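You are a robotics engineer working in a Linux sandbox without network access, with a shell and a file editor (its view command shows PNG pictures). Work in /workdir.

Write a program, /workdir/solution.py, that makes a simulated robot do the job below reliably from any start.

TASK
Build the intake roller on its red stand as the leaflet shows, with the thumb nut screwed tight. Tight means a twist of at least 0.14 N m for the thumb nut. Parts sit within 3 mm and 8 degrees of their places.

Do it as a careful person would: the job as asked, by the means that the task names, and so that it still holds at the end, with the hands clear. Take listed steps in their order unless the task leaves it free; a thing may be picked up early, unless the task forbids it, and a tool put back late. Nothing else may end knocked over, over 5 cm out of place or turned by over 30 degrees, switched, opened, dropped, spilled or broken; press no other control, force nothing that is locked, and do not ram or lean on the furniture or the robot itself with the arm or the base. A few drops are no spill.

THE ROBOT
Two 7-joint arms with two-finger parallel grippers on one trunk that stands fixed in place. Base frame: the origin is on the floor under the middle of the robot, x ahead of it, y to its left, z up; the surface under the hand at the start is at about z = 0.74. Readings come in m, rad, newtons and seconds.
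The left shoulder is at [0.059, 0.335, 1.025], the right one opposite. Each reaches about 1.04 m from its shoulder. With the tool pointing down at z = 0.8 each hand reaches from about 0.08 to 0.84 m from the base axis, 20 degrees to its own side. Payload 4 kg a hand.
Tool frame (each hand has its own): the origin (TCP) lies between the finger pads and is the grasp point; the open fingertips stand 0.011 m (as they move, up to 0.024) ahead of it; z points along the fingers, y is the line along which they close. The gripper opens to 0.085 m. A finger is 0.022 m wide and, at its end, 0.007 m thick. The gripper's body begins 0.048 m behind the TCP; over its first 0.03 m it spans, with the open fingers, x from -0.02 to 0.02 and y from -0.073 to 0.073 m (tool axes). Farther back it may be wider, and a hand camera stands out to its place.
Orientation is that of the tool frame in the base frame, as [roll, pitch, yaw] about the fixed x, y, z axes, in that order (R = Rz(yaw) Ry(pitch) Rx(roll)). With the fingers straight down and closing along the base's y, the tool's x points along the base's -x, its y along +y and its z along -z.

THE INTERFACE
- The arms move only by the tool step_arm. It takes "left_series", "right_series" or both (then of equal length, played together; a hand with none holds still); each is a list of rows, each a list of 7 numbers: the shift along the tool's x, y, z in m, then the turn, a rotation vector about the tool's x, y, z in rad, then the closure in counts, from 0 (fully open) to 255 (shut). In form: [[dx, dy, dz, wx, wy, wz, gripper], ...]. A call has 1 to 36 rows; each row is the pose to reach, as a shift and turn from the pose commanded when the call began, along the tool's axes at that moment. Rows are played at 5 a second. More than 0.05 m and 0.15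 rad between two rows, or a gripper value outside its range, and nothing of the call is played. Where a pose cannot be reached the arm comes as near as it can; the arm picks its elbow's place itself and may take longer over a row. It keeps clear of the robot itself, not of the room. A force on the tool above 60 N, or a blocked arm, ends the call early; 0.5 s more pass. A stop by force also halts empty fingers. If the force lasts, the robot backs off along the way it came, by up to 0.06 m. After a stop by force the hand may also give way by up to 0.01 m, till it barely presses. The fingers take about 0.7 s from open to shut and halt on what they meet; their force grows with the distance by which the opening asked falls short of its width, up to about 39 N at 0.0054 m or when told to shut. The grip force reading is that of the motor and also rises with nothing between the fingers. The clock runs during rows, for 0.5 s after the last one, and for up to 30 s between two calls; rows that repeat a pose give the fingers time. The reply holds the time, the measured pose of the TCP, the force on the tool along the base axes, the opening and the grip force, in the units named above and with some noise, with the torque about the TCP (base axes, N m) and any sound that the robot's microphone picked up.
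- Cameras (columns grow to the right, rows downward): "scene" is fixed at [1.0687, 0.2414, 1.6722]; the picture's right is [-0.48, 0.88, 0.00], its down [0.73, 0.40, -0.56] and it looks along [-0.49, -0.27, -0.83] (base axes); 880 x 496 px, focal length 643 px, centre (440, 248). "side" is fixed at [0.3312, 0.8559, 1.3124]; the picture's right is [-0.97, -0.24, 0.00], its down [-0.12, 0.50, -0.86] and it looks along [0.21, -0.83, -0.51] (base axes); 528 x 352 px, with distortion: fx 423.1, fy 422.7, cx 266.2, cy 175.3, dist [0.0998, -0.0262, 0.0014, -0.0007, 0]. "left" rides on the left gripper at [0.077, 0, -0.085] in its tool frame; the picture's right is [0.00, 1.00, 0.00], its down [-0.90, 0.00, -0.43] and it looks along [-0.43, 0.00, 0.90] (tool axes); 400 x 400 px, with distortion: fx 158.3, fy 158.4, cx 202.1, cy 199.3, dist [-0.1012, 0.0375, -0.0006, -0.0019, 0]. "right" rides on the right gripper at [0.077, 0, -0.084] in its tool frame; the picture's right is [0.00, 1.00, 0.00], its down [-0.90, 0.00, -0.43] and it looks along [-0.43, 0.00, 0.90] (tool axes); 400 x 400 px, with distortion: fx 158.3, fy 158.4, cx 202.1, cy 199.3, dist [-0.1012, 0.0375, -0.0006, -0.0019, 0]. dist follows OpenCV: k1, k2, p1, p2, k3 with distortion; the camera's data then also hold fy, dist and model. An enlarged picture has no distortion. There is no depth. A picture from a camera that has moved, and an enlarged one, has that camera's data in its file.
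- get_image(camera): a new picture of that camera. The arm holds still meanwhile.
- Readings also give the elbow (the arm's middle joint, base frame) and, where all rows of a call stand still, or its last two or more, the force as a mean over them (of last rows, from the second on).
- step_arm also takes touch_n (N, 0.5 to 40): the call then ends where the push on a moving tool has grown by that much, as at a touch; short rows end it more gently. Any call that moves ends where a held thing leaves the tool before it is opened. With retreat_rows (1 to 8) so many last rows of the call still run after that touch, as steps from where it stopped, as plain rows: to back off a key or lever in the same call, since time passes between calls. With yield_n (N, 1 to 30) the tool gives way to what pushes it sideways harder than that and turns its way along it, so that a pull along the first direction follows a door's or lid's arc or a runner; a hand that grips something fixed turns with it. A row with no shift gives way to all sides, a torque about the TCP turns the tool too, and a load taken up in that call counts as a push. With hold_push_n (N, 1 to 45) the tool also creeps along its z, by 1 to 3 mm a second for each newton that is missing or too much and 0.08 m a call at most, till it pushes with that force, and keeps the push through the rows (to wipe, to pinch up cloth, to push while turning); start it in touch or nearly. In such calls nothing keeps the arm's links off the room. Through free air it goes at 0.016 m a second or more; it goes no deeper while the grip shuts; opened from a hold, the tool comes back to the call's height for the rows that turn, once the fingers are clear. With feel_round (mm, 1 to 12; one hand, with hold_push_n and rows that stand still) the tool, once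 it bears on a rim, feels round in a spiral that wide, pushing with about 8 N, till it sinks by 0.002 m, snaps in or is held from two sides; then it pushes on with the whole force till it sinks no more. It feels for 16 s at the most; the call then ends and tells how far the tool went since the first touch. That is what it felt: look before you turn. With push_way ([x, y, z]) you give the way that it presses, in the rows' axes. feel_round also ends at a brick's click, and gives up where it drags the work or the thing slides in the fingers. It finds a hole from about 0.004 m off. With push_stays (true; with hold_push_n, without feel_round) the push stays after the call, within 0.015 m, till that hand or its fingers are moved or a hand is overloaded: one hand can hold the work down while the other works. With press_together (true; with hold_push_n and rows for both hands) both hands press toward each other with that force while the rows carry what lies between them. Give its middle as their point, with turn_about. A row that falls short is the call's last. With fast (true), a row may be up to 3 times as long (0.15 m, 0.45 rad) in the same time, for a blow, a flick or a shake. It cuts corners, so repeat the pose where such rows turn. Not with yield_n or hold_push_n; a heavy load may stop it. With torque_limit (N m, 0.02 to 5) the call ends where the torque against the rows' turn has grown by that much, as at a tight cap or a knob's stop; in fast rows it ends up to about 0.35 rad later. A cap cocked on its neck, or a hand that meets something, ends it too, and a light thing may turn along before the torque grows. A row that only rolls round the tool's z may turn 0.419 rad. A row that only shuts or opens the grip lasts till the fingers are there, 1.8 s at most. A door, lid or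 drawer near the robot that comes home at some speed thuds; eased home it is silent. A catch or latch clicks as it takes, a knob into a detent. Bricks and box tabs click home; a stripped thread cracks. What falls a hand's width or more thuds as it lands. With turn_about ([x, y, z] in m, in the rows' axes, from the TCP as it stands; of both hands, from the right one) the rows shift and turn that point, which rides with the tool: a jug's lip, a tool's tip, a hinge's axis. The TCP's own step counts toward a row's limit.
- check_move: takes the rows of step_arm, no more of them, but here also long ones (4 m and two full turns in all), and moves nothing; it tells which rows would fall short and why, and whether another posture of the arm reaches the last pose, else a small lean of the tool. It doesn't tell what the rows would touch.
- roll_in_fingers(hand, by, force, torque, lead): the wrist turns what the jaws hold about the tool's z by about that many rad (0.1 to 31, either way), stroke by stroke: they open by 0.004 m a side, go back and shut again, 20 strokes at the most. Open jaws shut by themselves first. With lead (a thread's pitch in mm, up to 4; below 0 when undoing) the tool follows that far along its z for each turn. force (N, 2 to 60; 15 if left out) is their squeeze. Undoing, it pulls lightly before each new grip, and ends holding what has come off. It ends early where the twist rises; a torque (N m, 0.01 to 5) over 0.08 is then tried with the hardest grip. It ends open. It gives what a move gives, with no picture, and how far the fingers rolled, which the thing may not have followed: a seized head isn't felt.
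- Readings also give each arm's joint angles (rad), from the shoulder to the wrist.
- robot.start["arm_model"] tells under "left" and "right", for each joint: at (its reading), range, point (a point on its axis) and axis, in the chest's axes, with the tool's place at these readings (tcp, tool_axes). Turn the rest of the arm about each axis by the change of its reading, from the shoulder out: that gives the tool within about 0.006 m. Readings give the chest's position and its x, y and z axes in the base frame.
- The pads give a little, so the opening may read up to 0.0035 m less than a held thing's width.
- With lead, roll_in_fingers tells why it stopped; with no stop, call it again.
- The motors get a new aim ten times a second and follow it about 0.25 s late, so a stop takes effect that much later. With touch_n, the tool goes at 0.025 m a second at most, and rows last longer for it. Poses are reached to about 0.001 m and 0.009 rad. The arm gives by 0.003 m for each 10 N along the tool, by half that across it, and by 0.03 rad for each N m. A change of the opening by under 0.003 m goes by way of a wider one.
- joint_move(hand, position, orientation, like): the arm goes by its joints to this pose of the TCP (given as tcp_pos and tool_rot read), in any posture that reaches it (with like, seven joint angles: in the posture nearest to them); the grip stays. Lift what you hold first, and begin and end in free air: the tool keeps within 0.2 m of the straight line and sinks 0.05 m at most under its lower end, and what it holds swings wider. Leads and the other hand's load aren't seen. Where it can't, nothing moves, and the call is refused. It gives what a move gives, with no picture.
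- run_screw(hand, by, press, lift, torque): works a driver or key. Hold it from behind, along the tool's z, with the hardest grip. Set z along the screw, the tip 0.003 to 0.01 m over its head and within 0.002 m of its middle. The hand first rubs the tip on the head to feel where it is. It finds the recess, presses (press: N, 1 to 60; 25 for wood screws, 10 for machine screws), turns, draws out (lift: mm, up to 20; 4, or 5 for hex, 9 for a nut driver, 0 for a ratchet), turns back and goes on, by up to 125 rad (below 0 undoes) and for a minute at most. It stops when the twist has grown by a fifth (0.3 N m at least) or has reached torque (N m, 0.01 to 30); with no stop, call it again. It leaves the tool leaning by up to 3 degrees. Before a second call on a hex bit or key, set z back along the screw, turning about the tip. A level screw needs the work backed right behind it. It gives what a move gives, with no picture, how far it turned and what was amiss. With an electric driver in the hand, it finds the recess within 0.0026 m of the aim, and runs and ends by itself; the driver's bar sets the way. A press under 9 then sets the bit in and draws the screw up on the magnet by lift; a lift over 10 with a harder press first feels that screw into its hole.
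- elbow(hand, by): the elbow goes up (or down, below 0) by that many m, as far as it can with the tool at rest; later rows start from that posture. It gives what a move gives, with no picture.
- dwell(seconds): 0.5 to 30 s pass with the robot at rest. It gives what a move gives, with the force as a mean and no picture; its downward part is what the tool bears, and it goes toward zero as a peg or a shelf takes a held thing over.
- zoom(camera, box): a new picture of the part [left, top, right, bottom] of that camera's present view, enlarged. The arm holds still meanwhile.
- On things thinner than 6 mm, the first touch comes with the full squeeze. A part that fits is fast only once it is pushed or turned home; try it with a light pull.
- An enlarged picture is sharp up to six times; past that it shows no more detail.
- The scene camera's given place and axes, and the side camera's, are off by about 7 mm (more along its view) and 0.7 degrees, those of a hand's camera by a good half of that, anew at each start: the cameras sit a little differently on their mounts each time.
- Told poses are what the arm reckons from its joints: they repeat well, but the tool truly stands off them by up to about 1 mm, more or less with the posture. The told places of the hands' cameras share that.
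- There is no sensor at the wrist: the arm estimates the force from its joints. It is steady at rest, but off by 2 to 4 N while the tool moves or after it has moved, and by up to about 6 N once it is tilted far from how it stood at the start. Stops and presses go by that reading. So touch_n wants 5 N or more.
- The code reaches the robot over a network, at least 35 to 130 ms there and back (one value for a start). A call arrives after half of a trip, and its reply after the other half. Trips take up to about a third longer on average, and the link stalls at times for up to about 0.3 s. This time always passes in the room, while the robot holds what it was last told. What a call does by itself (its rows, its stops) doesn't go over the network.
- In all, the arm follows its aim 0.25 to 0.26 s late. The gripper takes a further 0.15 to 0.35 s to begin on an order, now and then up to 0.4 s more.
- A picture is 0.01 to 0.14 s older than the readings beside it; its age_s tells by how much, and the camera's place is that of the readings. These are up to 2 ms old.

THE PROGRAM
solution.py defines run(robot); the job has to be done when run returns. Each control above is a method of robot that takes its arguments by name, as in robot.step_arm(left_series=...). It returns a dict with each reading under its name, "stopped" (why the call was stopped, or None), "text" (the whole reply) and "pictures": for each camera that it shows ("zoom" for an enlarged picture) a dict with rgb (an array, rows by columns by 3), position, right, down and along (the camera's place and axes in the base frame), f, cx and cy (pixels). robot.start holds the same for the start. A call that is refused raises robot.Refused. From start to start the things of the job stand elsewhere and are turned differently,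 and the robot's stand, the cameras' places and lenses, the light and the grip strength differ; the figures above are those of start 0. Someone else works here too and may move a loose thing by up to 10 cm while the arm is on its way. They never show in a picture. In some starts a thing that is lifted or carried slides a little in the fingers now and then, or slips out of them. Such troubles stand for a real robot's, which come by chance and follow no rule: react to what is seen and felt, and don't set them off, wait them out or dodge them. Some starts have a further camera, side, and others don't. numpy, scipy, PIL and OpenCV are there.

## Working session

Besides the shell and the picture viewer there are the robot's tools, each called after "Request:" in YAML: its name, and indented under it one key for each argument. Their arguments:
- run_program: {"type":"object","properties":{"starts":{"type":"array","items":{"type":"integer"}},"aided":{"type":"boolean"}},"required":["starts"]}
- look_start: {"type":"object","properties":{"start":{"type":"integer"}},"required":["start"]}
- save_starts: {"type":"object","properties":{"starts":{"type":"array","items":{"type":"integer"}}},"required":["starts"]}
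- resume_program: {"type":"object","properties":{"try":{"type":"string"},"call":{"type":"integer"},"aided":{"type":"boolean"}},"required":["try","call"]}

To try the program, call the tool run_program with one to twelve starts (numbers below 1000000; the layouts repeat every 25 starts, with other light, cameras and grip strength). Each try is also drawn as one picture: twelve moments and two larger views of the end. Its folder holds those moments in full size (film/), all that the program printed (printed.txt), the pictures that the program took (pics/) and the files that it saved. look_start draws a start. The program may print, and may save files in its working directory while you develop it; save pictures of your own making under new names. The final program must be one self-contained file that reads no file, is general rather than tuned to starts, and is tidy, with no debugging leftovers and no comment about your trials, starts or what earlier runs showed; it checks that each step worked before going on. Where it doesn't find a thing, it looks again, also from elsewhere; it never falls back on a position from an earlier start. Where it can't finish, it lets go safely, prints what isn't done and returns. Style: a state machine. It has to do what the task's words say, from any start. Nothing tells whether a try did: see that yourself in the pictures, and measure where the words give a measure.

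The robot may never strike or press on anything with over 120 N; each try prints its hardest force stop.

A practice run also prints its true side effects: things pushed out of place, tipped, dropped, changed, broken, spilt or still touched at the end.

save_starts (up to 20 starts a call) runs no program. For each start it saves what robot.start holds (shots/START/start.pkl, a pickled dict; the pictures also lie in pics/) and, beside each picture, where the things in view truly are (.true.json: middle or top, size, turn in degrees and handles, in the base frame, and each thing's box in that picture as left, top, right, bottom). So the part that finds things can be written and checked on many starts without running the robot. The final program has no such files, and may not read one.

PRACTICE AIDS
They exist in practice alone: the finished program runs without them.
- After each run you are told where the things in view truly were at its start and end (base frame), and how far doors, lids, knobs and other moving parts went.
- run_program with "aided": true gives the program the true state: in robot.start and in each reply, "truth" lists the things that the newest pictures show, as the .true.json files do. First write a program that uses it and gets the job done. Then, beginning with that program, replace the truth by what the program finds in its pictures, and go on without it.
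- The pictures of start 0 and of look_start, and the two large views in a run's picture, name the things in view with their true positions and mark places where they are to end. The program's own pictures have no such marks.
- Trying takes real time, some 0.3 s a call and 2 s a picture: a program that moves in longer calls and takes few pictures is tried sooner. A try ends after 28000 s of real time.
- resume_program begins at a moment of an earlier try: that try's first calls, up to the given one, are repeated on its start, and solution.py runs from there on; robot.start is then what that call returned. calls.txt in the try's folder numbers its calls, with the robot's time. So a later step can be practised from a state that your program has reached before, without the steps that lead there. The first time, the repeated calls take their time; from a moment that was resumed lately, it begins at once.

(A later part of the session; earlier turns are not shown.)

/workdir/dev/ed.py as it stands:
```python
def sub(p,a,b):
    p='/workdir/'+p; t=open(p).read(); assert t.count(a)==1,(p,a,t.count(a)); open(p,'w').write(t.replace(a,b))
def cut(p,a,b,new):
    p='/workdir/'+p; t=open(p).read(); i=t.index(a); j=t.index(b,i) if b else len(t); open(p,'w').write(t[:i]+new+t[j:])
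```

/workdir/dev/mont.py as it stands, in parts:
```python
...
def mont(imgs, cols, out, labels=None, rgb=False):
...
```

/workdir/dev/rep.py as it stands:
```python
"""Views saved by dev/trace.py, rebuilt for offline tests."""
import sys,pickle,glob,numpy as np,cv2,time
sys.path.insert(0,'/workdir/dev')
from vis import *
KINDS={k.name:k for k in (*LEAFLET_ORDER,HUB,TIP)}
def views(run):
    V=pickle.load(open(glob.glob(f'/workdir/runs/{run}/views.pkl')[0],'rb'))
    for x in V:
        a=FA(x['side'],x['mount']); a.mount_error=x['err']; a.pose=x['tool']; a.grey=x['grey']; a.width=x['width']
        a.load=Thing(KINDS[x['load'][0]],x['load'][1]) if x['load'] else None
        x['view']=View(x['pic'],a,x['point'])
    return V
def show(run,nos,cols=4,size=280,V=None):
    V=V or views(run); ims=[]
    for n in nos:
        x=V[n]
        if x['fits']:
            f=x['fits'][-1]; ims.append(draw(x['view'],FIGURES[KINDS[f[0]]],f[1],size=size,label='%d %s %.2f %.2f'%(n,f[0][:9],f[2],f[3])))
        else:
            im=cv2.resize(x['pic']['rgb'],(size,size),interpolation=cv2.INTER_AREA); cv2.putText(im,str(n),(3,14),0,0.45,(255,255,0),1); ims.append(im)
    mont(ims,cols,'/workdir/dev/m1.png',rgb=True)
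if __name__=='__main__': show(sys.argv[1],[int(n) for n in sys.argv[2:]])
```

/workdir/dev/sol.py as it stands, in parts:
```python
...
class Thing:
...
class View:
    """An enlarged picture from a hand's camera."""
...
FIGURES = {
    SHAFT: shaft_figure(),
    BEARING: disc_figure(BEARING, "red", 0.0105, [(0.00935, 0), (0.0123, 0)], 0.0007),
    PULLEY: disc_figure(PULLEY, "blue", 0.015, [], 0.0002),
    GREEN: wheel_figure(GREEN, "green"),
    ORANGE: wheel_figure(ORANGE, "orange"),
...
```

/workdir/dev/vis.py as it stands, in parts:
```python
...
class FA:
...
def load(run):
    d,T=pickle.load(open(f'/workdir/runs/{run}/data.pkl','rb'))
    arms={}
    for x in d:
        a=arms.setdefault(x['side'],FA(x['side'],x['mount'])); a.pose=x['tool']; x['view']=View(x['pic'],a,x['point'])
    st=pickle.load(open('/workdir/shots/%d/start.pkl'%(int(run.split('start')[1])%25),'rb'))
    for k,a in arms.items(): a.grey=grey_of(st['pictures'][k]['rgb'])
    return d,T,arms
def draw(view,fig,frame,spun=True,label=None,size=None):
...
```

```bash
cd /workdir; for s in 1007 1011; do echo == $s; grep -n -A14 "^SURVEY" runs/020_start$s/log.txt | grep -E "shaft|SURVEY" | head -8 | cut -c1-150; grep -n -A5 "^APPROACH" runs/020_start$s/log.txt | head -22 | cut -c1-170; done; echo == 1023; grep -n -A42 "^APPROACH" runs/020_start1023/log.txt | head -50 | cut -c1-190
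```

```text
== 1007
33:SURVEY shaft real 135 call 41 
37-  fit v15 shaft e 0.39 c 0.21 s 16 [641.7,276.1,756.3] lean 92.1
38-  fit v16 shaft e 0.41 c 0.17 s 17 [613.7,276.9,755.4] lean 89.0
45-  fit v22 shaft e 0.41 c 0.36 s 18 [602.8,279.6,773.6] lean 98.9
126:SURVEY shaft real 508 call 120 
130-  fit v80 shaft e 0.44 c 0.10 s 22 [614.5,278.4,754.7] lean 90.4
131-  fit v81 shaft e 0.43 c 0.05 s 22 [641.8,278.,753.1] lean 94.4
137-  fit v86 shaft e 0.44 c 0.13 s 23 [609.2,282.4,766.5] lean 89.4
118:APPROACH shaft real 477 call 113 right cost 2.3 tilt 78 head -89>90 open 21
119-  #114 step_ r 1 t 191.5 [499.8,-419.8,1000.2] F [2.,-0.,-1.] w 21.2 q [-1.12,0.51,-0.93,1.66,-0.02,1.04,1.33]  
120-  #115 step_ r 28 t 197.8 [708.2,-64.9,821.4] F [3.,0.,-1.] w 21.2 q [0.45,0.84,0.12,1.52,-0.43,0.25,-1.51]  
121-  fit v74 shaft e 0.84 c 0.07 s 58 [740.6,-79.8,767.3] lean 89.5
122-  fit v76 ball bearing e 0.35 c 0.00 s 8 [743.2,-2.,768.4] lean 85.7
123-  fit v76 short spacer e 0.37 c 0.59 s 7 [745.8,-1.7,762.9] lean 102.2
--
207:APPROACH shaft real 803 call 189 left cost 2.3 tilt 90 head -90>-90 open 29
208-  #190 step_ l 1 t 297.7 [500.,419.9,1000.] F [-0.,-1.,1.] w 29.2 q [-1.11,0.51,-0.92,1.66,-0.03,1.04,1.34]  
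209-  #191 step_ l 15 t 301.3 [708.2,-79.1,822.] F [-1.,1.,2.] w 29.2 q [0.59,1.06,-0.25,1.,0.77,0.82,0.44]  
210-  fit v136 shaft e 0.83 c 0.16 s 74 [741.2,-79.7,765.3] lean 90.1
211-  fit v138 ball bearing e 0.31 c 0.10 s 0 [661.6,-95.1,774.7] lean 87.2
212-  fit v139 orange wheel e 0.31 c 0.00 s 2 [734.3,2.,770.5] lean 94.6
--
323:APPROACH shaft real 1250 call 284 left cost 2.3 tilt 90 head -90>-90 open 29
324-  #285 step_ l 1 t 423.6 [499.8,419.6,999.6] F [-1.,1.,1.] w 29.2 q [-1.11,0.52,-0.93,1.66,-0.02,1.05,1.34]  
325-  #286 step_ l 15 t 427.5 [708.1,-80.8,822.5] F [-1.,-0.,2.] w 29.2 q [0.6,1.06,-0.22,1.01,0.75,0.78,0.44]  
326-  fit v216 shaft e 0.82 c 0.17 s 73 [741.4,-79.9,765.3] lean 90.2
327-  fit v218 ball bearing e 0.31 c 0.00 s 0 [663.1,-101.3,786.2] lean 87.4
328-  fit v219 orange wheel e 0.31 c 0.00 s 1 [736.,3.1,769.7] lean 94.9
--
418:APPROACH shaft real 1524 call 364 right cost 2.3 tilt 78 head -89>90 open 21
== 1011
32:SURVEY shaft real 123 call 40 
107:SURVEY shaft real 456 call 112 
113-  fit v75 shaft e 0.34 c 0.31 s 6 [688.7,431.3,757.3] lean 89.2
175:SURVEY shaft real 698 call 174 
241:SURVEY shaft real 931 call 238 
314:SURVEY shaft real 1202 call 307 
377:SURVEY shaft real 1396 call 367 
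383-  fit v273 shaft e 0.34 c 0.49 s 7 [689.4,430.2,750.5] lean 89.7
99:APPROACH shaft real 431 call 104 left cost 2.1 tilt 78 head -89>-90 open 21
100-  #105 step_ l 1 t 171.4 [500.,419.8,1000.3] F [-1.,0.,-1.] w 20.9 q [-1.11,0.51,-0.92,1.66,-0.03,1.04,1.35]  
101-  #106 step_ l 11 t 174.3 [707.5,86.4,821.2] F [2.,-1.,0.] w 20.9 q [0.46,0.95,-0.19,1.29,0.92,0.8,0.33]  
102-  fit v66 shaft e 0.88 c 0.13 s 57 [739.3,65.4,769.5] lean 89.9
103-  fit v68 ball bearing e 0.31 c 0.17 s 0 [660.8,63.8,761.7] lean 89.6
104-  fit v69 short spacer e 0.45 c 0.62 s 13 [745.5,155.5,760.7] lean 93.4
--
167:APPROACH shaft real 677 call 166 left cost 2.1 tilt 78 head -90>-90 open 21
168-  #167 step_ l 1 t 252.2 [500.,420.6,1000.1] F [-0.,1.,-0.] w 20.9 q [-1.1,0.5,-0.9,1.66,-0.04,1.05,1.35]  
169-  #168 step_ l 11 t 255.0 [708.9,87.3,820.9] F [1.,-0.,0.] w 20.9 q [0.46,0.94,-0.18,1.29,0.91,0.78,0.34]  
170-  fit v114 shaft e 0.87 c 0.14 s 58 [740.,70.5,768.4] lean 88.0
171-  fit v116 ball bearing e 0.30 c 0.19 s 0 [659.3,61.,754.5] lean 90.0
172-  fit v117 short spacer e 0.44 c 0.59 s 12 [747.,158.5,758.7] lean 92.3
--
233:APPROACH shaft real 910 call 230 left cost 2.1 tilt 78 head -90>-90 open 21
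234-  #231 step_ l 1 t 333.6 [499.8,420.,999.7] F [0.,1.,-1.] w 20.9 q [-1.14,0.53,-0.98,1.66,0.02,1.04,1.3]  
235-  #232 step_ l 11 t 336.5 [708.9,86.2,821.1] F [1.,-2.,0.] w 20.9 q [0.43,0.95,-0.24,1.29,0.96,0.81,0.32]  
236-  fit v163 shaft e 0.87 c 0.13 s 58 [740.2,68.,768.] lean 89.7
237-  fit v165 ball bearing e 0.33 c 0.18 s 1 [657.2,44.8,768.2] lean 86.4
238-  fit v166 short spacer e 0.44 c 0.60 s 12 [746.8,157.7,759.2] lean 93.3
--
306:APPROACH shaft real 1183 call 299 left cost 2.1 tilt 78 head -90>-90 open 21
== 1023
118:APPROACH shaft real 514 call 116 right cost 2.2 tilt 90 head -89>90 open 29
119-  #117 step_ r 1 t 188.0 [500.3,-420.1,1000.2] F [-1.,2.,2.] w 28.9 q [-1.1,0.51,-0.92,1.66,-0.03,1.05,1.34]  
120-  #118 step_ r 29 t 194.5 [709.,-129.7,822.4] F [-1.,-1.,0.] w 28.9 q [0.6,0.84,0.38,1.53,-0.26,0.32,-1.74]  
121-  fit v74 shaft e 0.84 c 0.31 s 79 [741.2,-129.4,765.8] lean 90.1
122-  fit v74 shaft e 0.79 c 0.31 s 71 [740.2,-131.3,767.3] lean 90.0
123-GRIP shaft real 535 call 121 right cost 2.3 tilt 90 head -90>90 open 29
124-  #122 step_ r 1 t 198.9 [709.,-131.4,822.4] F [-0.,0.,1.] w 28.9 q [0.61,0.85,0.39,1.53,-0.26,0.32,-1.76]  
125-  #123 step_ r 10 t 201.5 [730.9,-131.6,783.2] F [-1.,-1.,2.] w 28.9 q [0.57,0.94,0.36,1.46,-0.28,0.3,-1.74]  
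126-  #124 step_ r 1 t 202.8 [730.8,-131.6,783.1] F [-0.,-1.,2.] w 12.9 q [0.57,0.94,0.36,1.46,-0.28,0.29,-1.74]  
127-  #125 step_ r 4 t 204.2 [731.,-131.5,828.9] F [0.,0.,-1.] w 12.9 q [0.57,0.87,0.36,1.44,-0.21,0.38,-1.8]  
128-CARRY shaft real 544 call 125 
129-  #127 step_ r 36 t 213.7 [594.5,-175.2,916.] F [-4.,2.,0.] w 12.9 q [-0.86,1.58,-1.3,1.46,-0.09,0.91,1.82]  
130-  #128 step_ r 1 t 214.5 [605.7,-148.4,907.3] F [-3.,3.,0.] w 12.9 q [-0.77,1.69,-1.33,1.34,-0.1,1.,1.87]  
131-  #129 step_ l 14 t 218.1 [481.6,-95.9,869.] F [-3.,1.,2.] w 85.1 q [0.72,0.83,-0.57,2.,-1.14,-1.08,0.66]  
132-ALIGN shaft real 565 call 129 
133-  fit v76 stand e 0.85 c 0.96 s 54 [603.,-129.4,781.6] lean 0.0
134-  fit v76 shaft e 0.66 c 0.46 s 19 [605.5,-129.7,904.6] lean 0.2
135-  sight_load [0.1,0.,-2.4] [-0.2,-0.,-0.]
136-OFFER shaft real 569 call 131 
137-  rise 37.6 mouth 22.0 track [0.3,0.2,0.]
138-  #132 step_ r 1 t 221.5 [604.5,-147.9,897.4] F [-4.,3.,0.] w 12.9 q [-0.77,1.71,-1.33,1.34,-0.1,1.,1.89]  
139-  #133 step_ r 2 t 222.5 [605.1,-148.3,893.2] F [-4.,2.,1.] w 12.9 q [-0.77,1.71,-1.32,1.33,-0.09,1.01,1.9]  
140-  #134 step_ r 12 t 225.5 [604.8,-148.4,877.2] F [-4.,2.,1.] w 12.9 q [-0.76,1.74,-1.31,1.31,-0.08,1.02,1.92]  
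141-LOWER shaft real 576 call 134 
142-  rise 7.8 mouth 22.0 track [-0.4,-0.3,-0.1]
143-  #135 step_ r 3 t 226.7 [605.,-148.7,868.4] F [-4.,2.,9.] w 12.9 q [-0.76,1.76,-1.31,1.3,-0.08,1.02,1.93]  
144-RELEASE shaft real 579 call 135 
145-  rise -0.8 mouth 22.0 track [-0.1,-0.5,4.1]
146-  #136 step_ r 1 t 227.5 [605.,-148.4,868.5] F [-3.,2.,3.] w 12.9 q [-0.76,1.76,-1.31,1.3,-0.08,1.02,1.93]  
147-  #137 step_ r 1 t 228.7 [605.,-148.3,868.4] F [-3.,2.,2.] w 24.8 q [-0.76,1.76,-1.31,1.3,-0.08,1.02,1.93]  
148-  #138 step_ r 4 t 230.2 [605.2,-208.1,868.6] F [-5.,2.,3.] w 25.2 q [-0.83,1.74,-1.29,1.23,-0.07,1.16,1.92]  
149-  fit v77 shaft e 0.53 c 0.82 s 18 [605.1,-129.8,857.9] lean 0.1
150-  sight_on_shaft None touch 0.0
151-TROUBLE the shaft is not on the stand
152-RECOVER shaft real 587 call 140 
153-  #141 step_ l 14 t 235.9 [499.1,419.6,999.8] F [-3.,-0.,2.] w 85.1 q [-1.14,0.53,-0.97,1.66,0.01,1.04,1.31]  
154-  #142 step_ r 10 t 239.3 [500.,-419.5,999.8] F [-1.,1.,2.] w 25.2 q [-1.18,0.56,-1.04,1.66,0.06,1.03,1.25]  
155-SURVEY shaft real 594 call 142 
156-  #143 step_ l 2 t 241.1 [512.4,390.1,1029.9] F [-1.,1.,1.] w 85.1 q [-1.07,0.49,-0.98,1.6,-0.01,1.09,1.23]  
157-  fit v79 green wheel e 0.85 c 1.00 s 144 [772.3,175.2,757.6] lean 0.0
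158-  fit v79 green wheel e 0.85 c 1.00 s 143 [771.4,175.9,759.] lean 0.0
159-  fit v80 orange wheel e 0.88 c 1.00 s 148 [670.8,250.1,748.9] lean 0.5
160-  fit v80 orange wheel e 0.87 c 1.00 s 147 [670.4,250.4,750.] lean 0.0
```

```bash
cd /workdir; python - <<'E'
import sys; sys.path.insert(0,'dev')
from rep import *
ims=[]
for run,nos in (('020_start1023',[74,76,77]),('020_start1011',[66])):
  V=views(run)
  for n in nos:
    x=V[n]; f=x['fits'][-1]
    ims.append(draw(x['view'],FIGURES[KINDS[f[0]]],f[1],size=330,label='%d %s %.2f %.2f'%(n,f[0][:9],f[2],f[3])))
mont(ims,4,'/workdir/dev/m1.png',rgb=True)
E
grep -n -B16 -A4 "TROUBLE" runs/020_start1010/log.txt | grep -v "fit v.* e 0\.[0-4]" | cut -c1-330 | head -75
```

```text
227-CHOOSE short spacer real 664 call 193 
228-  #194 step_ l 10 t 323.6 [499.1,420.6,998.6] F [-1.,-3.,0.] w 63.1 q [-1.13,0.52,-0.95,1.66,-0.,1.04,1.32]  
229-APPROACH short spacer real 676 call 194 left cost 0.3 tilt 54 head -77>-90 open 37
230-  #195 step_ l 1 t 327.2 [499.4,420.3,998.5] F [-1.,-2.,0.] w 36.5 q [-1.13,0.52,-0.95,1.66,-0.,1.04,1.32]  
231-  #196 step_ l 9 t 330.4 [615.8,170.9,819.3] F [1.,-4.,1.] w 36.5 q [-0.72,1.27,-1.03,1.62,0.02,0.52,1.58]  
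232-  fit v75 short spacer e 0.88 c 1.00 s 50 [617.8,158.8,756.3] lean 0.2
233-  fit v75 short spacer e 0.87 c 1.00 s 49 [617.8,158.6,754.9] lean 0.0
236-GRIP short spacer real 694 call 201 left cost 0.3 tilt 54 head -77>-90 open 37
237-  #202 step_ l 1 t 336.6 [615.6,169.,819.2] F [0.,-2.,2.] w 36.5 q [-0.71,1.27,-1.03,1.62,0.02,0.52,1.58]  
238-  #203 step_ l 9 t 339.0 [615.4,168.3,773.7] F [0.,-2.,2.] w 36.5 q [-0.7,1.36,-1.,1.6,0.06,0.48,1.62]  
239-  #204 step_ l 1 t 340.2 [615.4,168.3,773.6] F [0.,-2.,2.] w 20.9 q [-0.7,1.36,-1.,1.6,0.06,0.48,1.62]  
240-  #205 step_ l 4 t 341.6 [615.5,168.4,818.9] F [0.,-3.,1.] w 20.9 q [-0.71,1.27,-1.03,1.62,0.03,0.52,1.57]  
241-CARRY short spacer real 701 call 205 
242-  #207 step_ l 6 t 344.9 [604.2,70.2,1008.9] F [0.,-1.,2.] w 0.0 q [-0.51,0.99,-1.13,1.38,-0.07,0.9,1.39] stopped in row 6 (left hand): the held thing left the tool; the commanded pose is now the measured one ['heard: thud']
243:TROUBLE the left hand was stopped on its way
244-RECOVER short spacer real 707 call 207 
245-  #209 step_ l 10 t 348.9 [499.4,420.6,1000.] F [-2.,-3.,0.] w 0.0 q [-1.13,0.53,-0.96,1.66,0.01,1.05,1.31]  
246-SURVEY short spacer real 711 call 209 
247-  #210 step_ l 4 t 350.3 [506.1,543.7,1019.7] F [-1.,-2.,1.] w 0.0 q [-1.2,0.66,-0.9,1.35,0.07,1.3,1.46]  
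--
536-  #449 step_ r 9 t 694.8 [500.,-420.3,999.2] F [-0.,1.,-0.] w 62.7 q [-1.22,0.62,-1.16,1.65,0.17,1.06,1.16]  
537-  #450 joint r 0 t 696.2 [500.,-420.2,1000.2] F [-1.,2.,-0.] w 62.7 q [-1.12,0.52,-0.93,1.66,-0.02,1.05,1.34]  
538-  loose [('ball ', '[689.,326.,753.]', 0), ('thumb', '[533.,-376.,749.]', 0)]
539-CHOOSE ball bearing real 1466 call 450 
540-APPROACH ball bearing real 1467 call 450 left cost 0.3 tilt 54 head -76>-75 open 45
541-  #451 step_ l 1 t 697.7 [499.8,419.4,1000.4] F [-2.,-2.,0.] w 44.8 q [-1.12,0.51,-0.92,1.66,-0.03,1.04,1.34]  
542-  #452 step_ l 7 t 700.1 [686.1,335.,818.8] F [-0.,-4.,2.] w 44.8 q [-0.79,1.35,-0.96,1.13,0.,1.02,1.72]  
543-  fit v180 ball bearing e 0.76 c 1.00 s 93 [689.5,324.1,754.1] lean 4.8
544-  fit v180 ball bearing e 0.79 c 1.00 s 94 [689.5,323.4,752.9] lean 0.0
545-GRIP ball bearing real 1478 call 455 left cost 0.3 tilt 54 head -77>-75 open 45
546-  #456 step_ l 1 t 704.1 [687.1,333.8,818.8] F [-1.,-2.,1.] w 44.8 q [-0.79,1.35,-0.96,1.12,0.,1.02,1.72]  
547-  #457 step_ l 9 t 706.5 [686.8,333.6,773.] F [0.,-2.,2.] w 44.8 q [-0.78,1.42,-0.95,1.1,0.02,0.99,1.77]  
548-  #458 step_ l 1 t 708.2 [686.9,333.8,773.5] F [-0.,-3.,2.] w 28.5 q [-0.78,1.42,-0.95,1.1,0.02,0.99,1.77]  
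549-  #459 step_ l 4 t 709.6 [686.8,333.8,819.3] F [-0.,-2.,1.] w 28.5 q [-0.79,1.35,-0.96,1.12,0.,1.02,1.72]  
550-CARRY ball bearing real 1494 call 459 
551-  #461 step_ l 9 t 712.9 [613.4,128.5,963.7] F [-2.,-6.,2.] w 0.0 q [-0.67,0.97,-1.08,1.61,-0.15,0.63,1.42] stopped in row 9 (left hand): the held thing left the tool; the commanded pose is now the measured one ['heard: thud']
552:TROUBLE the left hand was stopped on its way
553-RECOVER ball bearing real 1501 call 461 
554-  #463 step_ l 8 t 717.0 [496.5,421.2,997.] F [-2.,-2.,1.] w 0.0 q [-1.13,0.51,-0.93,1.68,-0.03,1.03,1.33]  
555-SURVEY ball bearing real 1507 call 463 
556-  #464 step_ l 5 t 719.4 [573.2,490.3,1045.3] F [-0.,-1.,1.] w 0.0 q [-0.75,0.74,-0.84,1.,0.35,1.61,1.62]  
--
587-  #507 step_ r 7 t 762.1 [499.5,-420.4,999.7] F [-2.,2.,2.] w 62.7 q [-1.12,0.52,-0.93,1.66,-0.02,1.05,1.33]  
588-  loose [('ball ', '[584.,166.,753.]', 0), ('short', '[897.,262.,750.]', 90), ('thumb', '[535.,-376.,749.]', 0)]
589-CHOOSE ball bearing real 1642 call 507 
590-APPROACH ball bearing real 1644 call 507 left cost 0.3 tilt 54 head -82>-75 open 45
591-  #508 step_ l 1 t 765.0 [495.8,422.3,997.4] F [-2.,-2.,-0.] w 44.5 q [-1.13,0.5,-0.92,1.68,-0.04,1.03,1.33]  
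592-  #509 step_ l 8 t 767.4 [582.5,179.,815.6] F [0.,-2.,1.] w 44.5 q [-0.75,1.25,-1.01,1.67,0.,0.56,1.65]  
593-  fit v216 ball bearing e 0.78 c 1.00 s 91 [584.6,164.5,752.7] lean 1.1
594-  fit v216 ball bearing e 0.78 c 1.00 s 91 [584.6,164.6,752.9] lean 0.0
597-GRIP ball bearing real 1664 call 514 left cost 0.4 tilt 54 head -79>-75 open 45
598-  #515 step_ l 1 t 774.3 [583.3,177.2,815.5] F [-0.,-2.,2.] w 44.5 q [-0.76,1.25,-1.01,1.71,-0.01,0.49,1.63]  
599-  #516 step_ l 10 t 777.0 [582.9,177.6,770.8] F [-1.,-3.,3.] w 44.5 q [-0.75,1.34,-0.98,1.7,0.02,0.45,1.67]  
600-  #517 step_ l 4 t 778.4 [583.1,178.,815.1] F [-1.,-2.,1.] w 44.5 q [-0.76,1.25,-1.01,1.71,-0.,0.49,1.62]  
601:TROUBLE the ball bearing was not gripped
602-RECOVER ball bearing real 1675 call 517 
603-  #519 step_ l 8 t 781.7 [495.8,421.4,997.5] F [-1.,-2.,2.] w 44.5 q [-1.13,0.5,-0.93,1.68,-0.02,1.03,1.33]  
604-SURVEY ball bearing real 1679 call 519 
605-  #520 step_ l 4 t 783.2 [500.,545.2,1017.7] F [-1.,-2.,-0.] w 44.5 q [-1.21,0.64,-0.87,1.38,0.04,1.28,1.48]  bash:  5661 Killed                     python - <<'E'
import sys; sys.path.insert(0,'dev')
from rep import *
ims=[]
for run,nos in (('020_start1023',[74,76,77]),('020_start1011',[66])):
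  V=views(run)
  for n in nos:
    x=V[n]; f=x['fits'][-1]
    ims.append(draw(x['view'],FIGURES[KINDS[f[0]]],f[1],size=330,label='%d %s %.2f %.2f'%(n,f[0][:9],f[2],f[3])))
mont(ims,4,'/workdir/dev/m1.png',rgb=True)
E
```

View /workdir/dev/m1.png

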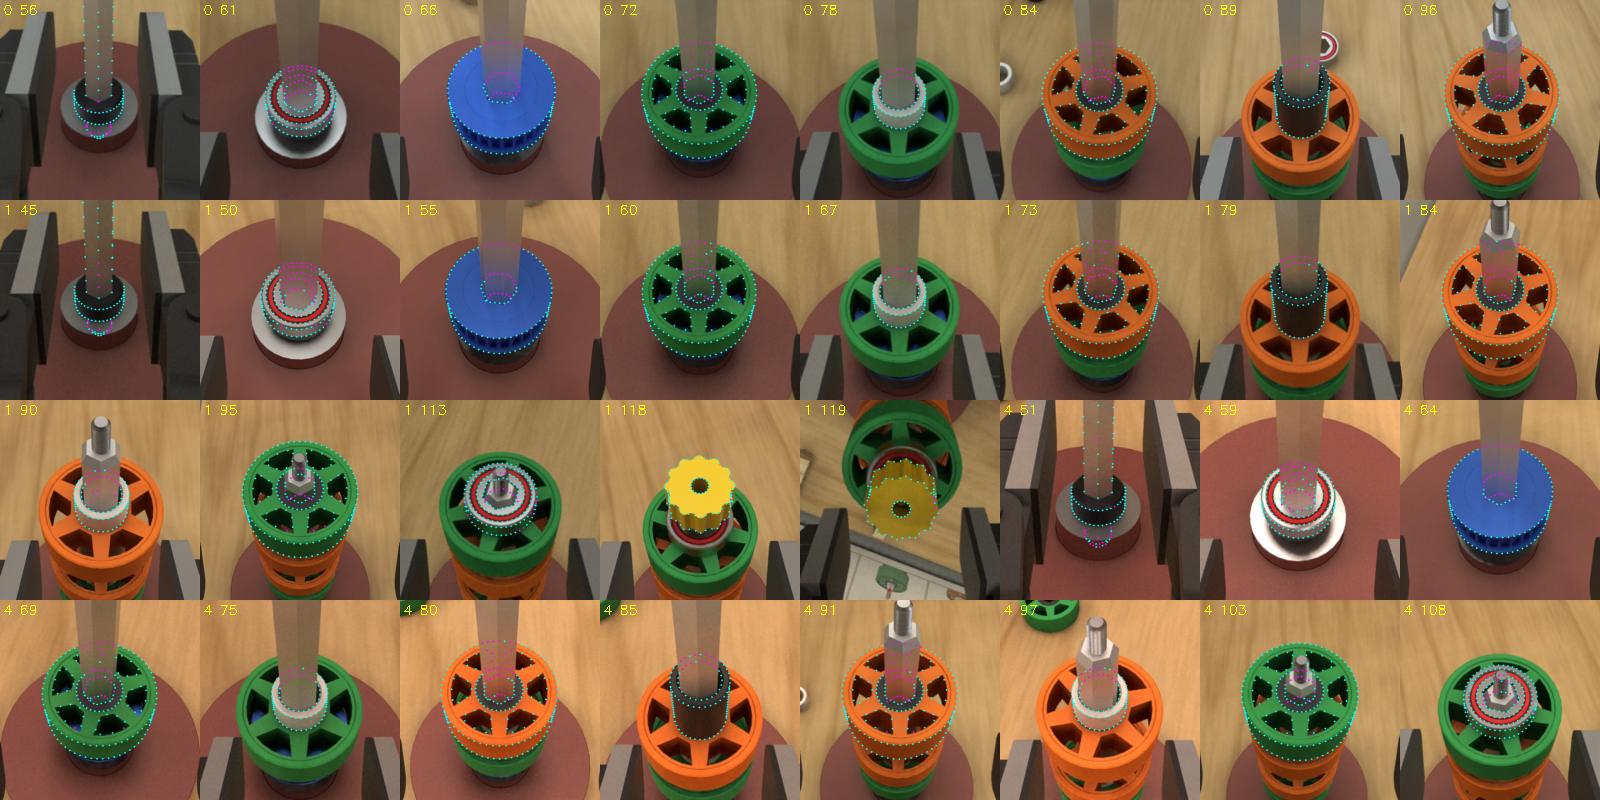

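```bash
cd /workdir; python - <<'E'
import sys; sys.path.insert(0,'dev')
from ed import *
cut('dev/rep.py','def views(run):','def show(','''class Rec(dict):
    def __missing__(x,k):
        if k!='view': raise KeyError(k)
        a=FA(x['side'],x['mount']); a.mount_error=x['err']; a.pose=x['tool']; a.grey=x['grey']; a.width=x['width']
        a.load=Thing(KINDS[x['load'][0]],x['load'][1]) if x['load'] else None
        v=View(x['pic'],a,x['point']); Rec.kept.append(x); x['view']=v
        if len(Rec.kept)>6: Rec.kept.pop(0).pop('view',None)
        return v
    kept=[]
def views(run): return [Rec(x) for x in pickle.load(open(glob.glob(f'/workdir/runs/{run}/views.pkl')[0],'rb'))]
def many(items,cols=4,size=300):
    ims=[]
    for run,nos in items:
        V=views(run)
        for n in nos:
            x=V[n]
            if x['fits']:
                f=x['fits'][-1]; ims.append(draw(x['view'],FIGURES[KINDS[f[0]]],f[1],size=size,label='%s %d %s %.2f %.2f'%(run[9:],n,f[0][:9],f[2],f[3])))
            else:
                im=cv2.resize(x['pic']['rgb'],(size,size),interpolation=cv2.INTER_AREA); cv2.putText(im,'%s %d'%(run[9:],n),(3,14),0,0.45,(255,255,0),1); ims.append(im)
    mont(ims,cols,'/workdir/dev/m1.png',rgb=True)
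''')
E
free -m | head -2; df -h /workdir | tail -1; du -sh runs
python - <<'E'
import sys; sys.path.insert(0,'/workdir/dev')
from rep import *
many((('020_start1023',[74,76,77]),('020_start1011',[66])))
E
for s in 1006 1012 1014; do echo == $s; grep -n -E "TROUBLE|left the tool|loose|^GRIP" runs/020_start$s/log.txt | cut -c1-250 | sed -E 's/q \[[^]]*\]//' | awk '/TROUBLE/{t=1} t' | head -24; done
```

```text
               total        used        free      shared  buff/cache   available
Mem:            3984         264        3805          13          78        3720
/dev/vda        252G  6.2G   75G   8% /
4.7G	runs
== 1006
440:TROUBLE the toothed pulley has left the fingers
494:  loose [('green', '[560.,100.,759.]', 0), ('long ', '[648.,277.,755.]', 0), ('orang', '[707.,135.,759.]', 0), ('ball ', '[692.,-75.,753.]', 0), ('short', '[695.,-127.,755.]', 0), ('short', '[510.,-168.,755.]', 0), ('green', '[657.,-479.,759.]', 
502:GRIP toothed pulley real 1683 call 468 right cost 0.3 tilt 54 head 71>90 open 58
540:GRIP green wheel real 1768 call 494 right cost 0.3 tilt 54 head 65>75 open 67
576:GRIP short spacer real 1836 call 519 right cost 0.3 tilt 54 head 103>75 open 37
611:GRIP orange wheel real 1905 call 543 right cost 0.3 tilt 54 head 45>75 open 67
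647:GRIP long spacer real 1961 call 568 left cost 0.3 tilt 54 head -76>-90 open 37
682:GRIP orange wheel real 2016 call 592 left cost 0.4 tilt 54 head -81>-75 open 67
720:GRIP short spacer real 2075 call 618 right cost 0.8 tilt 54 head 89>75 open 29
755:GRIP green wheel real 2122 call 642 left cost 0.4 tilt 54 head -104>-90 open 67
790:GRIP ball bearing real 2178 call 666 left cost 3.3 tilt 15 head -20>-45 open 45
793:TROUBLE the left hand has no free way
822:  loose [('ball ', '[692.,-76.,753.]', 0), ('thumb', '[744.,-348.,759.]', 0)]
826:TROUBLE the right hand has no free way
851:  loose [('ball ', '[692.,-76.,753.]', 0), ('thumb', '[745.,-349.,759.]', 0)]
855:TROUBLE the right hand has no free way
879:  loose [('ball ', '[693.,-75.,753.]', 0), ('thumb', '[744.,-348.,759.]', 0)]
883:TROUBLE the right hand has no free way
913:  loose [('ball ', '[692.,-76.,753.]', 0), ('thumb', '[744.,-348.,759.]', 0)]
917:TROUBLE the right hand has no free way
945:  loose [('ball ', '[692.,-76.,753.]', 0), ('thumb', '[745.,-349.,759.]', 0)]
949:TROUBLE the right hand has no free way
974:  loose [('ball ', '[692.,-75.,753.]', 0), ('thumb', '[745.,-349.,759.]', 0)]
978:TROUBLE the right hand has no free way
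== 1012
292:TROUBLE the right hand was stopped on its way
339:  loose [('green', '[560.,150.,759.]', 0), ('orang', '[745.,236.,759.]', 0), ('long ', '[643.,197.,764.]', 0), ('short', '[648.,289.,750.]', 90), ('ball ', '[472.,-79.,745.]', 0), ('orang', '[615.,-469.,750.]', 0), ('thumb', '[700.,-295.,759.]', 
346:GRIP orange wheel real 1129 call 286 right cost 0.3 tilt 54 head 55>90 open 67
350:TROUBLE the orange wheel was not gripped
399:  loose [('green', '[559.,151.,759.]', 0), ('long ', '[642.,197.,764.]', 0), ('short', '[648.,290.,750.]', 90), ('orang', '[744.,237.,759.]', 0), ('ball ', '[472.,-78.,745.]', 0), ('orang', '[615.,-470.,750.]', 0), ('thumb', '[701.,-295.,759.]', 
407:GRIP orange wheel real 1348 call 346 left cost 0.4 tilt 54 head -46>-90 open 67
444:GRIP long spacer real 1416 call 371 left cost 0.3 tilt 54 head -75>-90 open 37
481:GRIP orange wheel real 1484 call 396 right cost 0.3 tilt 54 head 56>90 open 67
485:TROUBLE the orange wheel was not gripped
521:  loose [('short', '[648.,289.,750.]', 89), ('green', '[561.,149.,759.]', 0), ('ball ', '[472.,-79.,745.]', 0), ('orang', '[615.,-469.,750.]', 0), ('thumb', '[701.,-294.,759.]', 0)]
528:GRIP orange wheel real 1622 call 449 right cost 0.7 tilt 54 head 86>60 open 67
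532:TROUBLE the orange wheel was not gripped
570:  loose [('green', '[560.,150.,759.]', 0), ('short', '[648.,289.,750.]', 90), ('ball ', '[472.,-79.,745.]', 0), ('orang', '[615.,-469.,750.]', 0), ('thumb', '[700.,-294.,759.]', 0)]
581:GRIP orange wheel real 1785 call 504 right cost 0.8 tilt 35 head 56>90 open 67
585:TROUBLE the orange wheel was not gripped
627:  loose [('green', '[559.,151.,759.]', 0), ('short', '[648.,289.,750.]', 90), ('ball ', '[472.,-79.,745.]', 0), ('orang', '[615.,-470.,750.]', 0), ('thumb', '[701.,-295.,759.]', 0)]
636:GRIP orange wheel real 1966 call 561 right cost 0.8 tilt 35 head 26>60 open 67
640:TROUBLE the orange wheel was not gripped
680:  loose [('short', '[648.,289.,751.]', 89), ('green', '[560.,150.,759.]', 0), ('ball ', '[472.,-78.,745.]', 0), ('orang', '[615.,-470.,750.]', 0), ('thumb', '[700.,-295.,759.]', 0)]
689:GRIP orange wheel real 2101 call 619 right cost 0.8 tilt 35 head 85>60 open 67
693:TROUBLE the orange wheel was not gripped
729:  loose [('green', '[560.,151.,759.]', 0), ('short', '[648.,290.,750.]', 90), ('ball ', '[472.,-79.,745.]', 0), ('orang', '[615.,-469.,750.]', 0), ('thumb', '[700.,-294.,759.]', 0)]
736:GRIP orange wheel real 2198 call 671 right cost 0.9 tilt 66 head 40>75 open 67
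740:TROUBLE the orange wheel was not gripped
== 1014
194:TROUBLE the right hand was stopped on its way
260:  loose [('orang', '[643.,302.,759.]', 0), ('long ', '[807.,266.,750.]', 90), ('green', '[497.,20.,759.]', 0), ('short', '[686.,67.,756.]', 0), ('green', '[736.,-410.,750.]', 0), ('orang', '[599.,-436.,750.]', 0), ('tooth', '[504.,-378.,758.]', 0
268:GRIP toothed pulley real 924 call 234 right cost 0.3 tilt 54 head 64>90 open 58
306:GRIP green wheel real 1013 call 260 right cost 0.3 tilt 54 head 53>90 open 67
310:TROUBLE the green wheel was not gripped
370:  loose [('orang', '[643.,302.,759.]', 0), ('long ', '[808.,266.,750.]', 90), ('green', '[497.,20.,759.]', 0), ('short', '[686.,67.,756.]', 0), ('green', '[737.,-410.,750.]', 0), ('orang', '[600.,-435.,750.]', 0), ('thumb', '[595.,-347.,759.]', 0
378:GRIP green wheel real 1255 call 327 left cost 0.4 tilt 54 head -122>-75 open 67
413:GRIP short spacer real 1329 call 351 right cost 0.3 tilt 54 head 60>90 open 37
448:GRIP orange wheel real 1396 call 375 left cost 0.3 tilt 54 head -65>-90 open 67
478:TROUBLE the long spacer cannot be gripped where it lies
523:  loose [('long ', '[807.,267.,750.]', 90), ('short', '[686.,67.,756.]', 0), ('green', '[736.,-410.,750.]', 0), ('orang', '[600.,-435.,750.]', 0), ('thumb', '[595.,-347.,759.]', 0), ('ball ', '[739.,-290.,754.]', 0)]
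531:GRIP long spacer real 1612 call 449 left cost 2.5 tilt 78 head -173>-90 open 37
572:GRIP orange wheel real 1714 call 476 right cost 0.3 tilt 54 head 73>75 open 67
576:TROUBLE the orange wheel was not gripped
616:  loose [('short', '[686.,67.,756.]', 0), ('green', '[736.,-411.,750.]', 0), ('orang', '[600.,-436.,750.]', 0), ('thumb', '[595.,-347.,759.]', 0), ('ball ', '[739.,-290.,754.]', 0)]
627:GRIP orange wheel real 1879 call 532 right cost 0.4 tilt 54 head 43>105 open 67
665:GRIP short spacer real 1945 call 559 left cost 0.3 tilt 54 head -75>-90 open 37
703:GRIP green wheel real 2010 call 585 right cost 0.3 tilt 54 head 53>90 open 67
738:GRIP ball bearing real 2056 call 609 right cost 0.3 tilt 54 head 39>90 open 45
773:GRIP thumb nut real 2106 call 633 right cost 0.3 tilt 54 head 66>75 open 41
```

View /workdir/dev/m1.png

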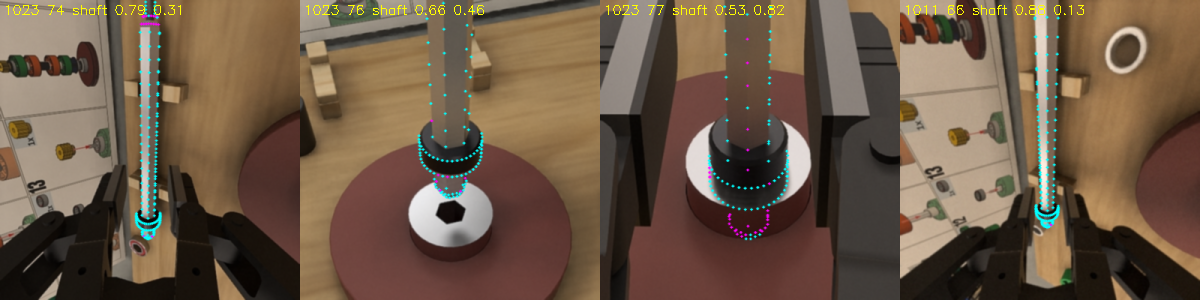

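```bash
cd /workdir; f(){ sed -n "$2p" runs/020_start$1/log.txt | grep -v "fit v.* e 0\.[0-4]" | cut -c1-260; echo; }; f 1012 283,292; f 1012 340,350; f 1012 577,585; f 1014 186,194; f 1014 298,310; f 1006 428,440; f 1006 783,793; f 1006 823,826; tail -22 runs/020_start1006/log.txt | cut -c1-220
```

```text
GRIP orange wheel real 887 call 228 right cost 0.3 tilt 54 head 53>90 open 67
  #229 step_ r 1 t 405.1 [606.1,-504.6,810.] F [-2.,-1.,-3.] w 67.3 q [-1.23,1.27,-0.94,1.47,-0.07,0.74,1.75]  
  #230 step_ r 9 t 407.4 [606.1,-505.,764.4] F [-0.,-0.,-2.] w 67.3 q [-1.23,1.36,-0.92,1.45,-0.04,0.71,1.79]  
  #231 step_ r 1 t 409.3 [605.9,-504.9,764.5] F [-1.,-0.,-3.] w 50.0 q [-1.23,1.36,-0.92,1.45,-0.04,0.71,1.79]  
  #232 step_ r 4 t 410.7 [605.3,-504.5,810.5] F [0.,-0.,-4.] w 50.0 q [-1.24,1.27,-0.95,1.47,-0.07,0.74,1.74]  
CARRY orange wheel real 896 call 232 
  #234 step_ r 11 t 413.7 [604.9,-333.9,902.5] F [-1.,2.,-2.] w 0.0 q [-1.02,1.1,-1.04,1.56,-0.09,0.81,1.64] stopped in row 7 (right hand): the held thing left the tool; the commanded pose is now the measured one 
TROUBLE the right hand was stopped on its way

CHOOSE orange wheel real 1100 call 281 
APPROACH orange wheel real 1111 call 281 right cost 0.3 tilt 54 head 55>90 open 67
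  #282 step_ r 1 t 476.5 [500.3,-423.8,998.6] F [-1.,0.,-1.] w 66.5 q [-1.12,0.52,-0.93,1.66,-0.01,1.04,1.33]  
  #283 step_ r 6 t 478.3 [611.1,-480.4,809.3] F [-0.,-1.,-3.] w 66.5 q [-1.2,1.28,-0.96,1.48,-0.04,0.74,1.74]  
  fit v122 orange wheel e 0.84 c 1.00 s 120 [615.5,-469.1,749.1] lean 1.2
  fit v122 orange wheel e 0.81 c 1.00 s 116 [615.3,-469.4,750.1] lean 0.0
GRIP orange wheel real 1129 call 286 right cost 0.3 tilt 54 head 55>90 open 67
  #287 step_ r 1 t 482.1 [610.6,-480.6,809.] F [0.,-1.,-3.] w 66.5 q [-1.2,1.28,-0.96,1.48,-0.04,0.73,1.73]  
  #288 step_ r 10 t 484.7 [610.9,-480.6,764.1] F [-3.,-2.,-1.] w 66.5 q [-1.19,1.36,-0.94,1.46,-0.02,0.7,1.78]  
  #289 step_ r 4 t 486.1 [610.5,-480.5,809.] F [-1.,-1.,-2.] w 66.5 q [-1.2,1.28,-0.96,1.48,-0.04,0.73,1.73]  
TROUBLE the orange wheel was not gripped

GRIP orange wheel real 1785 call 504 right cost 0.8 tilt 35 head 56>90 open 67
  #505 step_ r 1 t 766.9 [613.2,-478.9,810.7] F [-0.,-1.,-2.] w 66.5 q [-1.01,1.06,-0.83,1.49,0.14,0.73,1.41]  
  #506 step_ r 9 t 769.2 [613.,-479.5,765.6] F [-0.,-1.,-1.] w 66.5 q [-1.,1.14,-0.8,1.49,0.16,0.66,1.44]  
  #507 step_ r 3 t 770.4 [611.9,-479.1,811.1] F [-3.,-1.,-1.] w 66.5 q [-1.01,1.06,-0.83,1.49,0.14,0.73,1.41]  
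TROUBLE the orange wheel was not gripped

GRIP toothed pulley real 637 call 164 right cost 0.3 tilt 54 head 58>90 open 58
  #165 step_ r 1 t 273.8 [479.9,-443.6,811.] F [-0.,-1.,2.] w 58.0 q [-1.47,1.25,-1.04,1.88,0.1,0.61,1.72]  
  #166 step_ r 10 t 276.3 [480.1,-443.2,765.7] F [-0.,-2.,2.] w 58.0 q [-1.45,1.34,-0.98,1.86,0.14,0.56,1.76]  
  #167 step_ r 1 t 278.0 [479.8,-442.9,765.9] F [-2.,-3.,2.] w 41.6 q [-1.45,1.34,-0.98,1.87,0.15,0.56,1.77]  
  #168 step_ r 4 t 279.3 [479.3,-442.7,810.4] F [-2.,-1.,1.] w 41.6 q [-1.47,1.26,-1.04,1.88,0.11,0.6,1.72]  
CARRY toothed pulley real 645 call 168 
  #170 step_ r 11 t 282.5 [547.9,-243.9,921.5] F [-1.,-2.,2.] w 0.0 q [-1.01,1.07,-1.18,1.78,0.01,0.67,1.5] stopped in row 8 (right hand): the held thing left the tool; the commanded pose is now the measured one 
TROUBLE the right hand was stopped on its way

APPROACH green wheel real 993 call 253 right cost 0.3 tilt 54 head 52>90 open 67
  #254 step_ r 1 t 400.2 [500.4,-423.,996.3] F [-1.,-3.,1.] w 66.8 q [-1.16,0.56,-1.02,1.66,0.05,1.04,1.27]  
  #255 step_ r 8 t 402.4 [732.8,-417.3,806.2] F [-2.,-3.,1.] w 66.8 q [-0.93,1.36,-1.01,1.24,0.04,0.68,1.52]  
  fit v132 green wheel e 0.78 c 1.00 s 106 [737.6,-409.6,749.4] lean 1.0
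  fit v132 green wheel e 0.76 c 1.00 s 103 [737.5,-409.8,750.1] lean 0.0
GRIP green wheel real 1013 call 260 right cost 0.3 tilt 54 head 53>90 open 67
  #261 step_ r 1 t 408.2 [733.5,-416.5,807.3] F [-0.,-3.,1.] w 66.8 q [-0.93,1.36,-1.,1.25,0.04,0.67,1.51]  
  #262 step_ r 9 t 410.5 [733.4,-416.4,761.4] F [-0.,-2.,2.] w 66.8 q [-0.92,1.44,-1.,1.23,0.06,0.64,1.56]  
  #263 step_ r 3 t 411.7 [733.4,-416.6,806.7] F [-1.,-2.,0.] w 66.8 q [-0.93,1.36,-1.,1.25,0.04,0.67,1.51]  
TROUBLE the green wheel was not gripped

APPROACH toothed pulley real 1484 call 400 right cost 0.3 tilt 54 head 72>90 open 58
  #401 step_ r 1 t 627.3 [500.1,-419.8,1000.6] F [-1.,-2.,-2.] w 58.1 q [-1.11,0.51,-0.93,1.66,-0.02,1.05,1.33]  
  #402 step_ r 7 t 630.1 [653.,-328.8,821.] F [-2.,-0.,-2.] w 58.1 q [-0.89,1.29,-0.98,1.38,-0.01,0.82,1.69]  
  fit v258 toothed pulley e 0.84 c 1.00 s 70 [656.,-319.3,759.3] lean 1.0
  fit v258 toothed pulley e 0.84 c 1.00 s 65 [656.1,-319.,758.] lean 0.0
GRIP toothed pulley real 1496 call 406 right cost 0.3 tilt 54 head 71>90 open 58
  #407 step_ r 1 t 635.1 [653.1,-326.8,819.7] F [-2.,-1.,-1.] w 58.1 q [-0.89,1.29,-0.98,1.39,-0.01,0.8,1.69]  
  #408 step_ r 9 t 637.6 [653.5,-327.,774.6] F [-0.,-1.,-3.] w 58.1 q [-0.88,1.37,-0.96,1.37,0.01,0.76,1.73]  
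  #409 step_ r 1 t 639.5 [653.5,-327.1,775.] F [-0.,-1.,-3.] w 41.7 q [-0.88,1.37,-0.96,1.37,0.01,0.76,1.73]  
  #410 step_ r 4 t 641.7 [653.,-327.2,819.4] F [-2.,0.,-2.] w 0.0 q [-0.89,1.29,-0.98,1.39,-0.01,0.8,1.68] stopped in row 4 (right hand): the held thing left the tool; the commanded pose is now the measured one 
CARRY toothed pulley real 1510 call 410 
TROUBLE the toothed pulley has left the fingers

CHOOSE ball bearing real 2163 call 660 
  #661 step_ l 13 t 1046.4 [499.6,419.9,1000.1] F [-2.,-3.,-0.] w 63.2 q [-1.21,0.6,-1.13,1.66,0.14,1.05,1.19]  
APPROACH ball bearing real 2168 call 661 left cost 1.5 tilt 54 head -34>-60 open 45
  #662 step_ l 1 t 1049.9 [499.6,420.,1000.] F [-2.,-3.,-1.] w 44.1 q [-1.21,0.6,-1.13,1.66,0.14,1.05,1.19]  
  #663 step_ l 14 t 1054.2 [683.1,-68.9,819.1] F [-2.,-3.,-0.] w 44.1 q [0.31,0.98,-0.38,1.7,-0.28,-0.46,0.55]  
  fit v348 ball bearing e 0.76 c 1.00 s 92 [693.1,-76.,754.] lean 4.4
  fit v348 ball bearing e 0.76 c 1.00 s 89 [693.3,-76.5,753.5] lean 0.0
GRIP ball bearing real 2178 call 666 left cost 3.3 tilt 15 head -20>-45 open 45
  #667 step_ l 14 t 1061.6 [500.4,420.4,1000.3] F [-1.,-2.,-1.] w 44.1 q [-1.22,0.61,-1.14,1.66,0.15,1.05,1.18]  
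  #668 joint l 0 t 1063.8 [500.2,420.2,1000.] F [-2.,-2.,-2.] w 44.1 q [-1.11,0.52,-0.92,1.65,-0.02,1.05,1.33]  
TROUBLE the left hand has no free way

CHOOSE ball bearing real 2249 call 709 
APPROACH ball bearing real 2252 call 709 right cost 1.9 tilt 15 head -23>75 open 45
  #710 step_ r 1 t 1109.5 [499.9,-419.9,1000.1] F [-2.,-1.,-3.] w 44.9 q [-1.13,0.52,-0.95,1.66,-0.,1.04,1.32]  
TROUBLE the right hand has no free way

  loose [('ball ', '[692.,-76.,753.]', 0), ('thumb', '[744.,-348.,759.]', 0)]
CHOOSE ball bearing real 2644 call 947 
APPROACH ball bearing real 2646 call 947 left cost 1.7 tilt 54 head -32>-60 open 45
  #948 step_ l 1 t 1373.4 [500.1,420.2,1000.] F [-2.,-4.,1.] w 44.1 q [-1.12,0.51,-0.93,1.66,-0.02,1.04,1.33]  
  #949 step_ l 14 t 1376.9 [684.1,-70.2,819.] F [-2.,-3.,0.] w 44.1 q [0.28,1.,-0.48,1.69,-0.46,-0.52,0.74]  
  fit v544 ball bearing e 0.76 c 1.00 s 93 [693.6,-76.1,753.2] lean 5.1
  fit v544 ball bearing e 0.76 c 1.00 s 86 [693.5,-76.5,753.5] lean 0.0
GRIP ball bearing real 2656 call 952 left cost 3.3 tilt 15 head -19>-45 open 45
  #953 step_ l 28 t 1386.8 [689.8,-74.7,821.5] F [-1.,-3.,-1.] w 44.1 q [0.55,1.1,-0.13,0.8,0.22,1.01,-0.36]  
  #954 step_ l 9 t 1389.3 [690.,-75.5,776.5] F [-1.,-3.,0.] w 44.1 q [0.55,1.14,-0.12,0.84,0.22,0.92,-0.37]  
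  #955 step_ l 1 t 1391.2 [690.,-75.5,776.9] F [-1.,-3.,0.] w 28.5 q [0.55,1.14,-0.12,0.84,0.22,0.92,-0.37]  
  #956 step_ l 4 t 1392.8 [690.4,-75.3,822.5] F [-2.,-3.,-1.] w 28.5 q [0.55,1.09,-0.13,0.8,0.21,1.,-0.35]  
CARRY ball bearing real 2670 call 956 
TROUBLE the left hand has no free way
GIVE_UP ball bearing real 2671 call 957 
  #958 step_ l 1 t 1395.6 [690.3,-75.2,822.4] F [-2.,-3.,-1.] w 28.5 q [0.55,1.09,-0.13,0.8,0.21,1.,-0.35]  
  #959 step_ l 10 t 1398.3 [689.9,-74.9,777.2] F [-2.,-3.,0.] w 28.5 q [0.55,1.15,-0.15,0.84,0.25,0.92,-0.38]  
  #960 step_ l 1 t 1399.6 [689.9,-74.9,777.3] F [-2.,-3.,0.] w 44.1 q [0.55,1.15,-0.15,0.84,0.25,0.92,-0.38]  
  #961 step_ l 3 t 1400.8 [690.5,-74.9,823.] F [-2.,-3.,-0.] w 44.1 q [0.54,1.09,-0.16,0.8,0.24,1.,-0.36]  
  #962 step_ l 6 t 1403.7 [689.2,-75.2,1029.7] F [-2.,-2.,-1.] w 44.1 q [0.6,1.13,-0.12,0.03,0.18,1.72,-0.24]  
  #963 joint l 0 t 1409.6 [499.8,419.9,999.3] F [-2.,-4.,0.] w 44.1 q [-1.1,0.51,-0.91,1.66,-0.03,1.05,1.34]  
END real 2684
```

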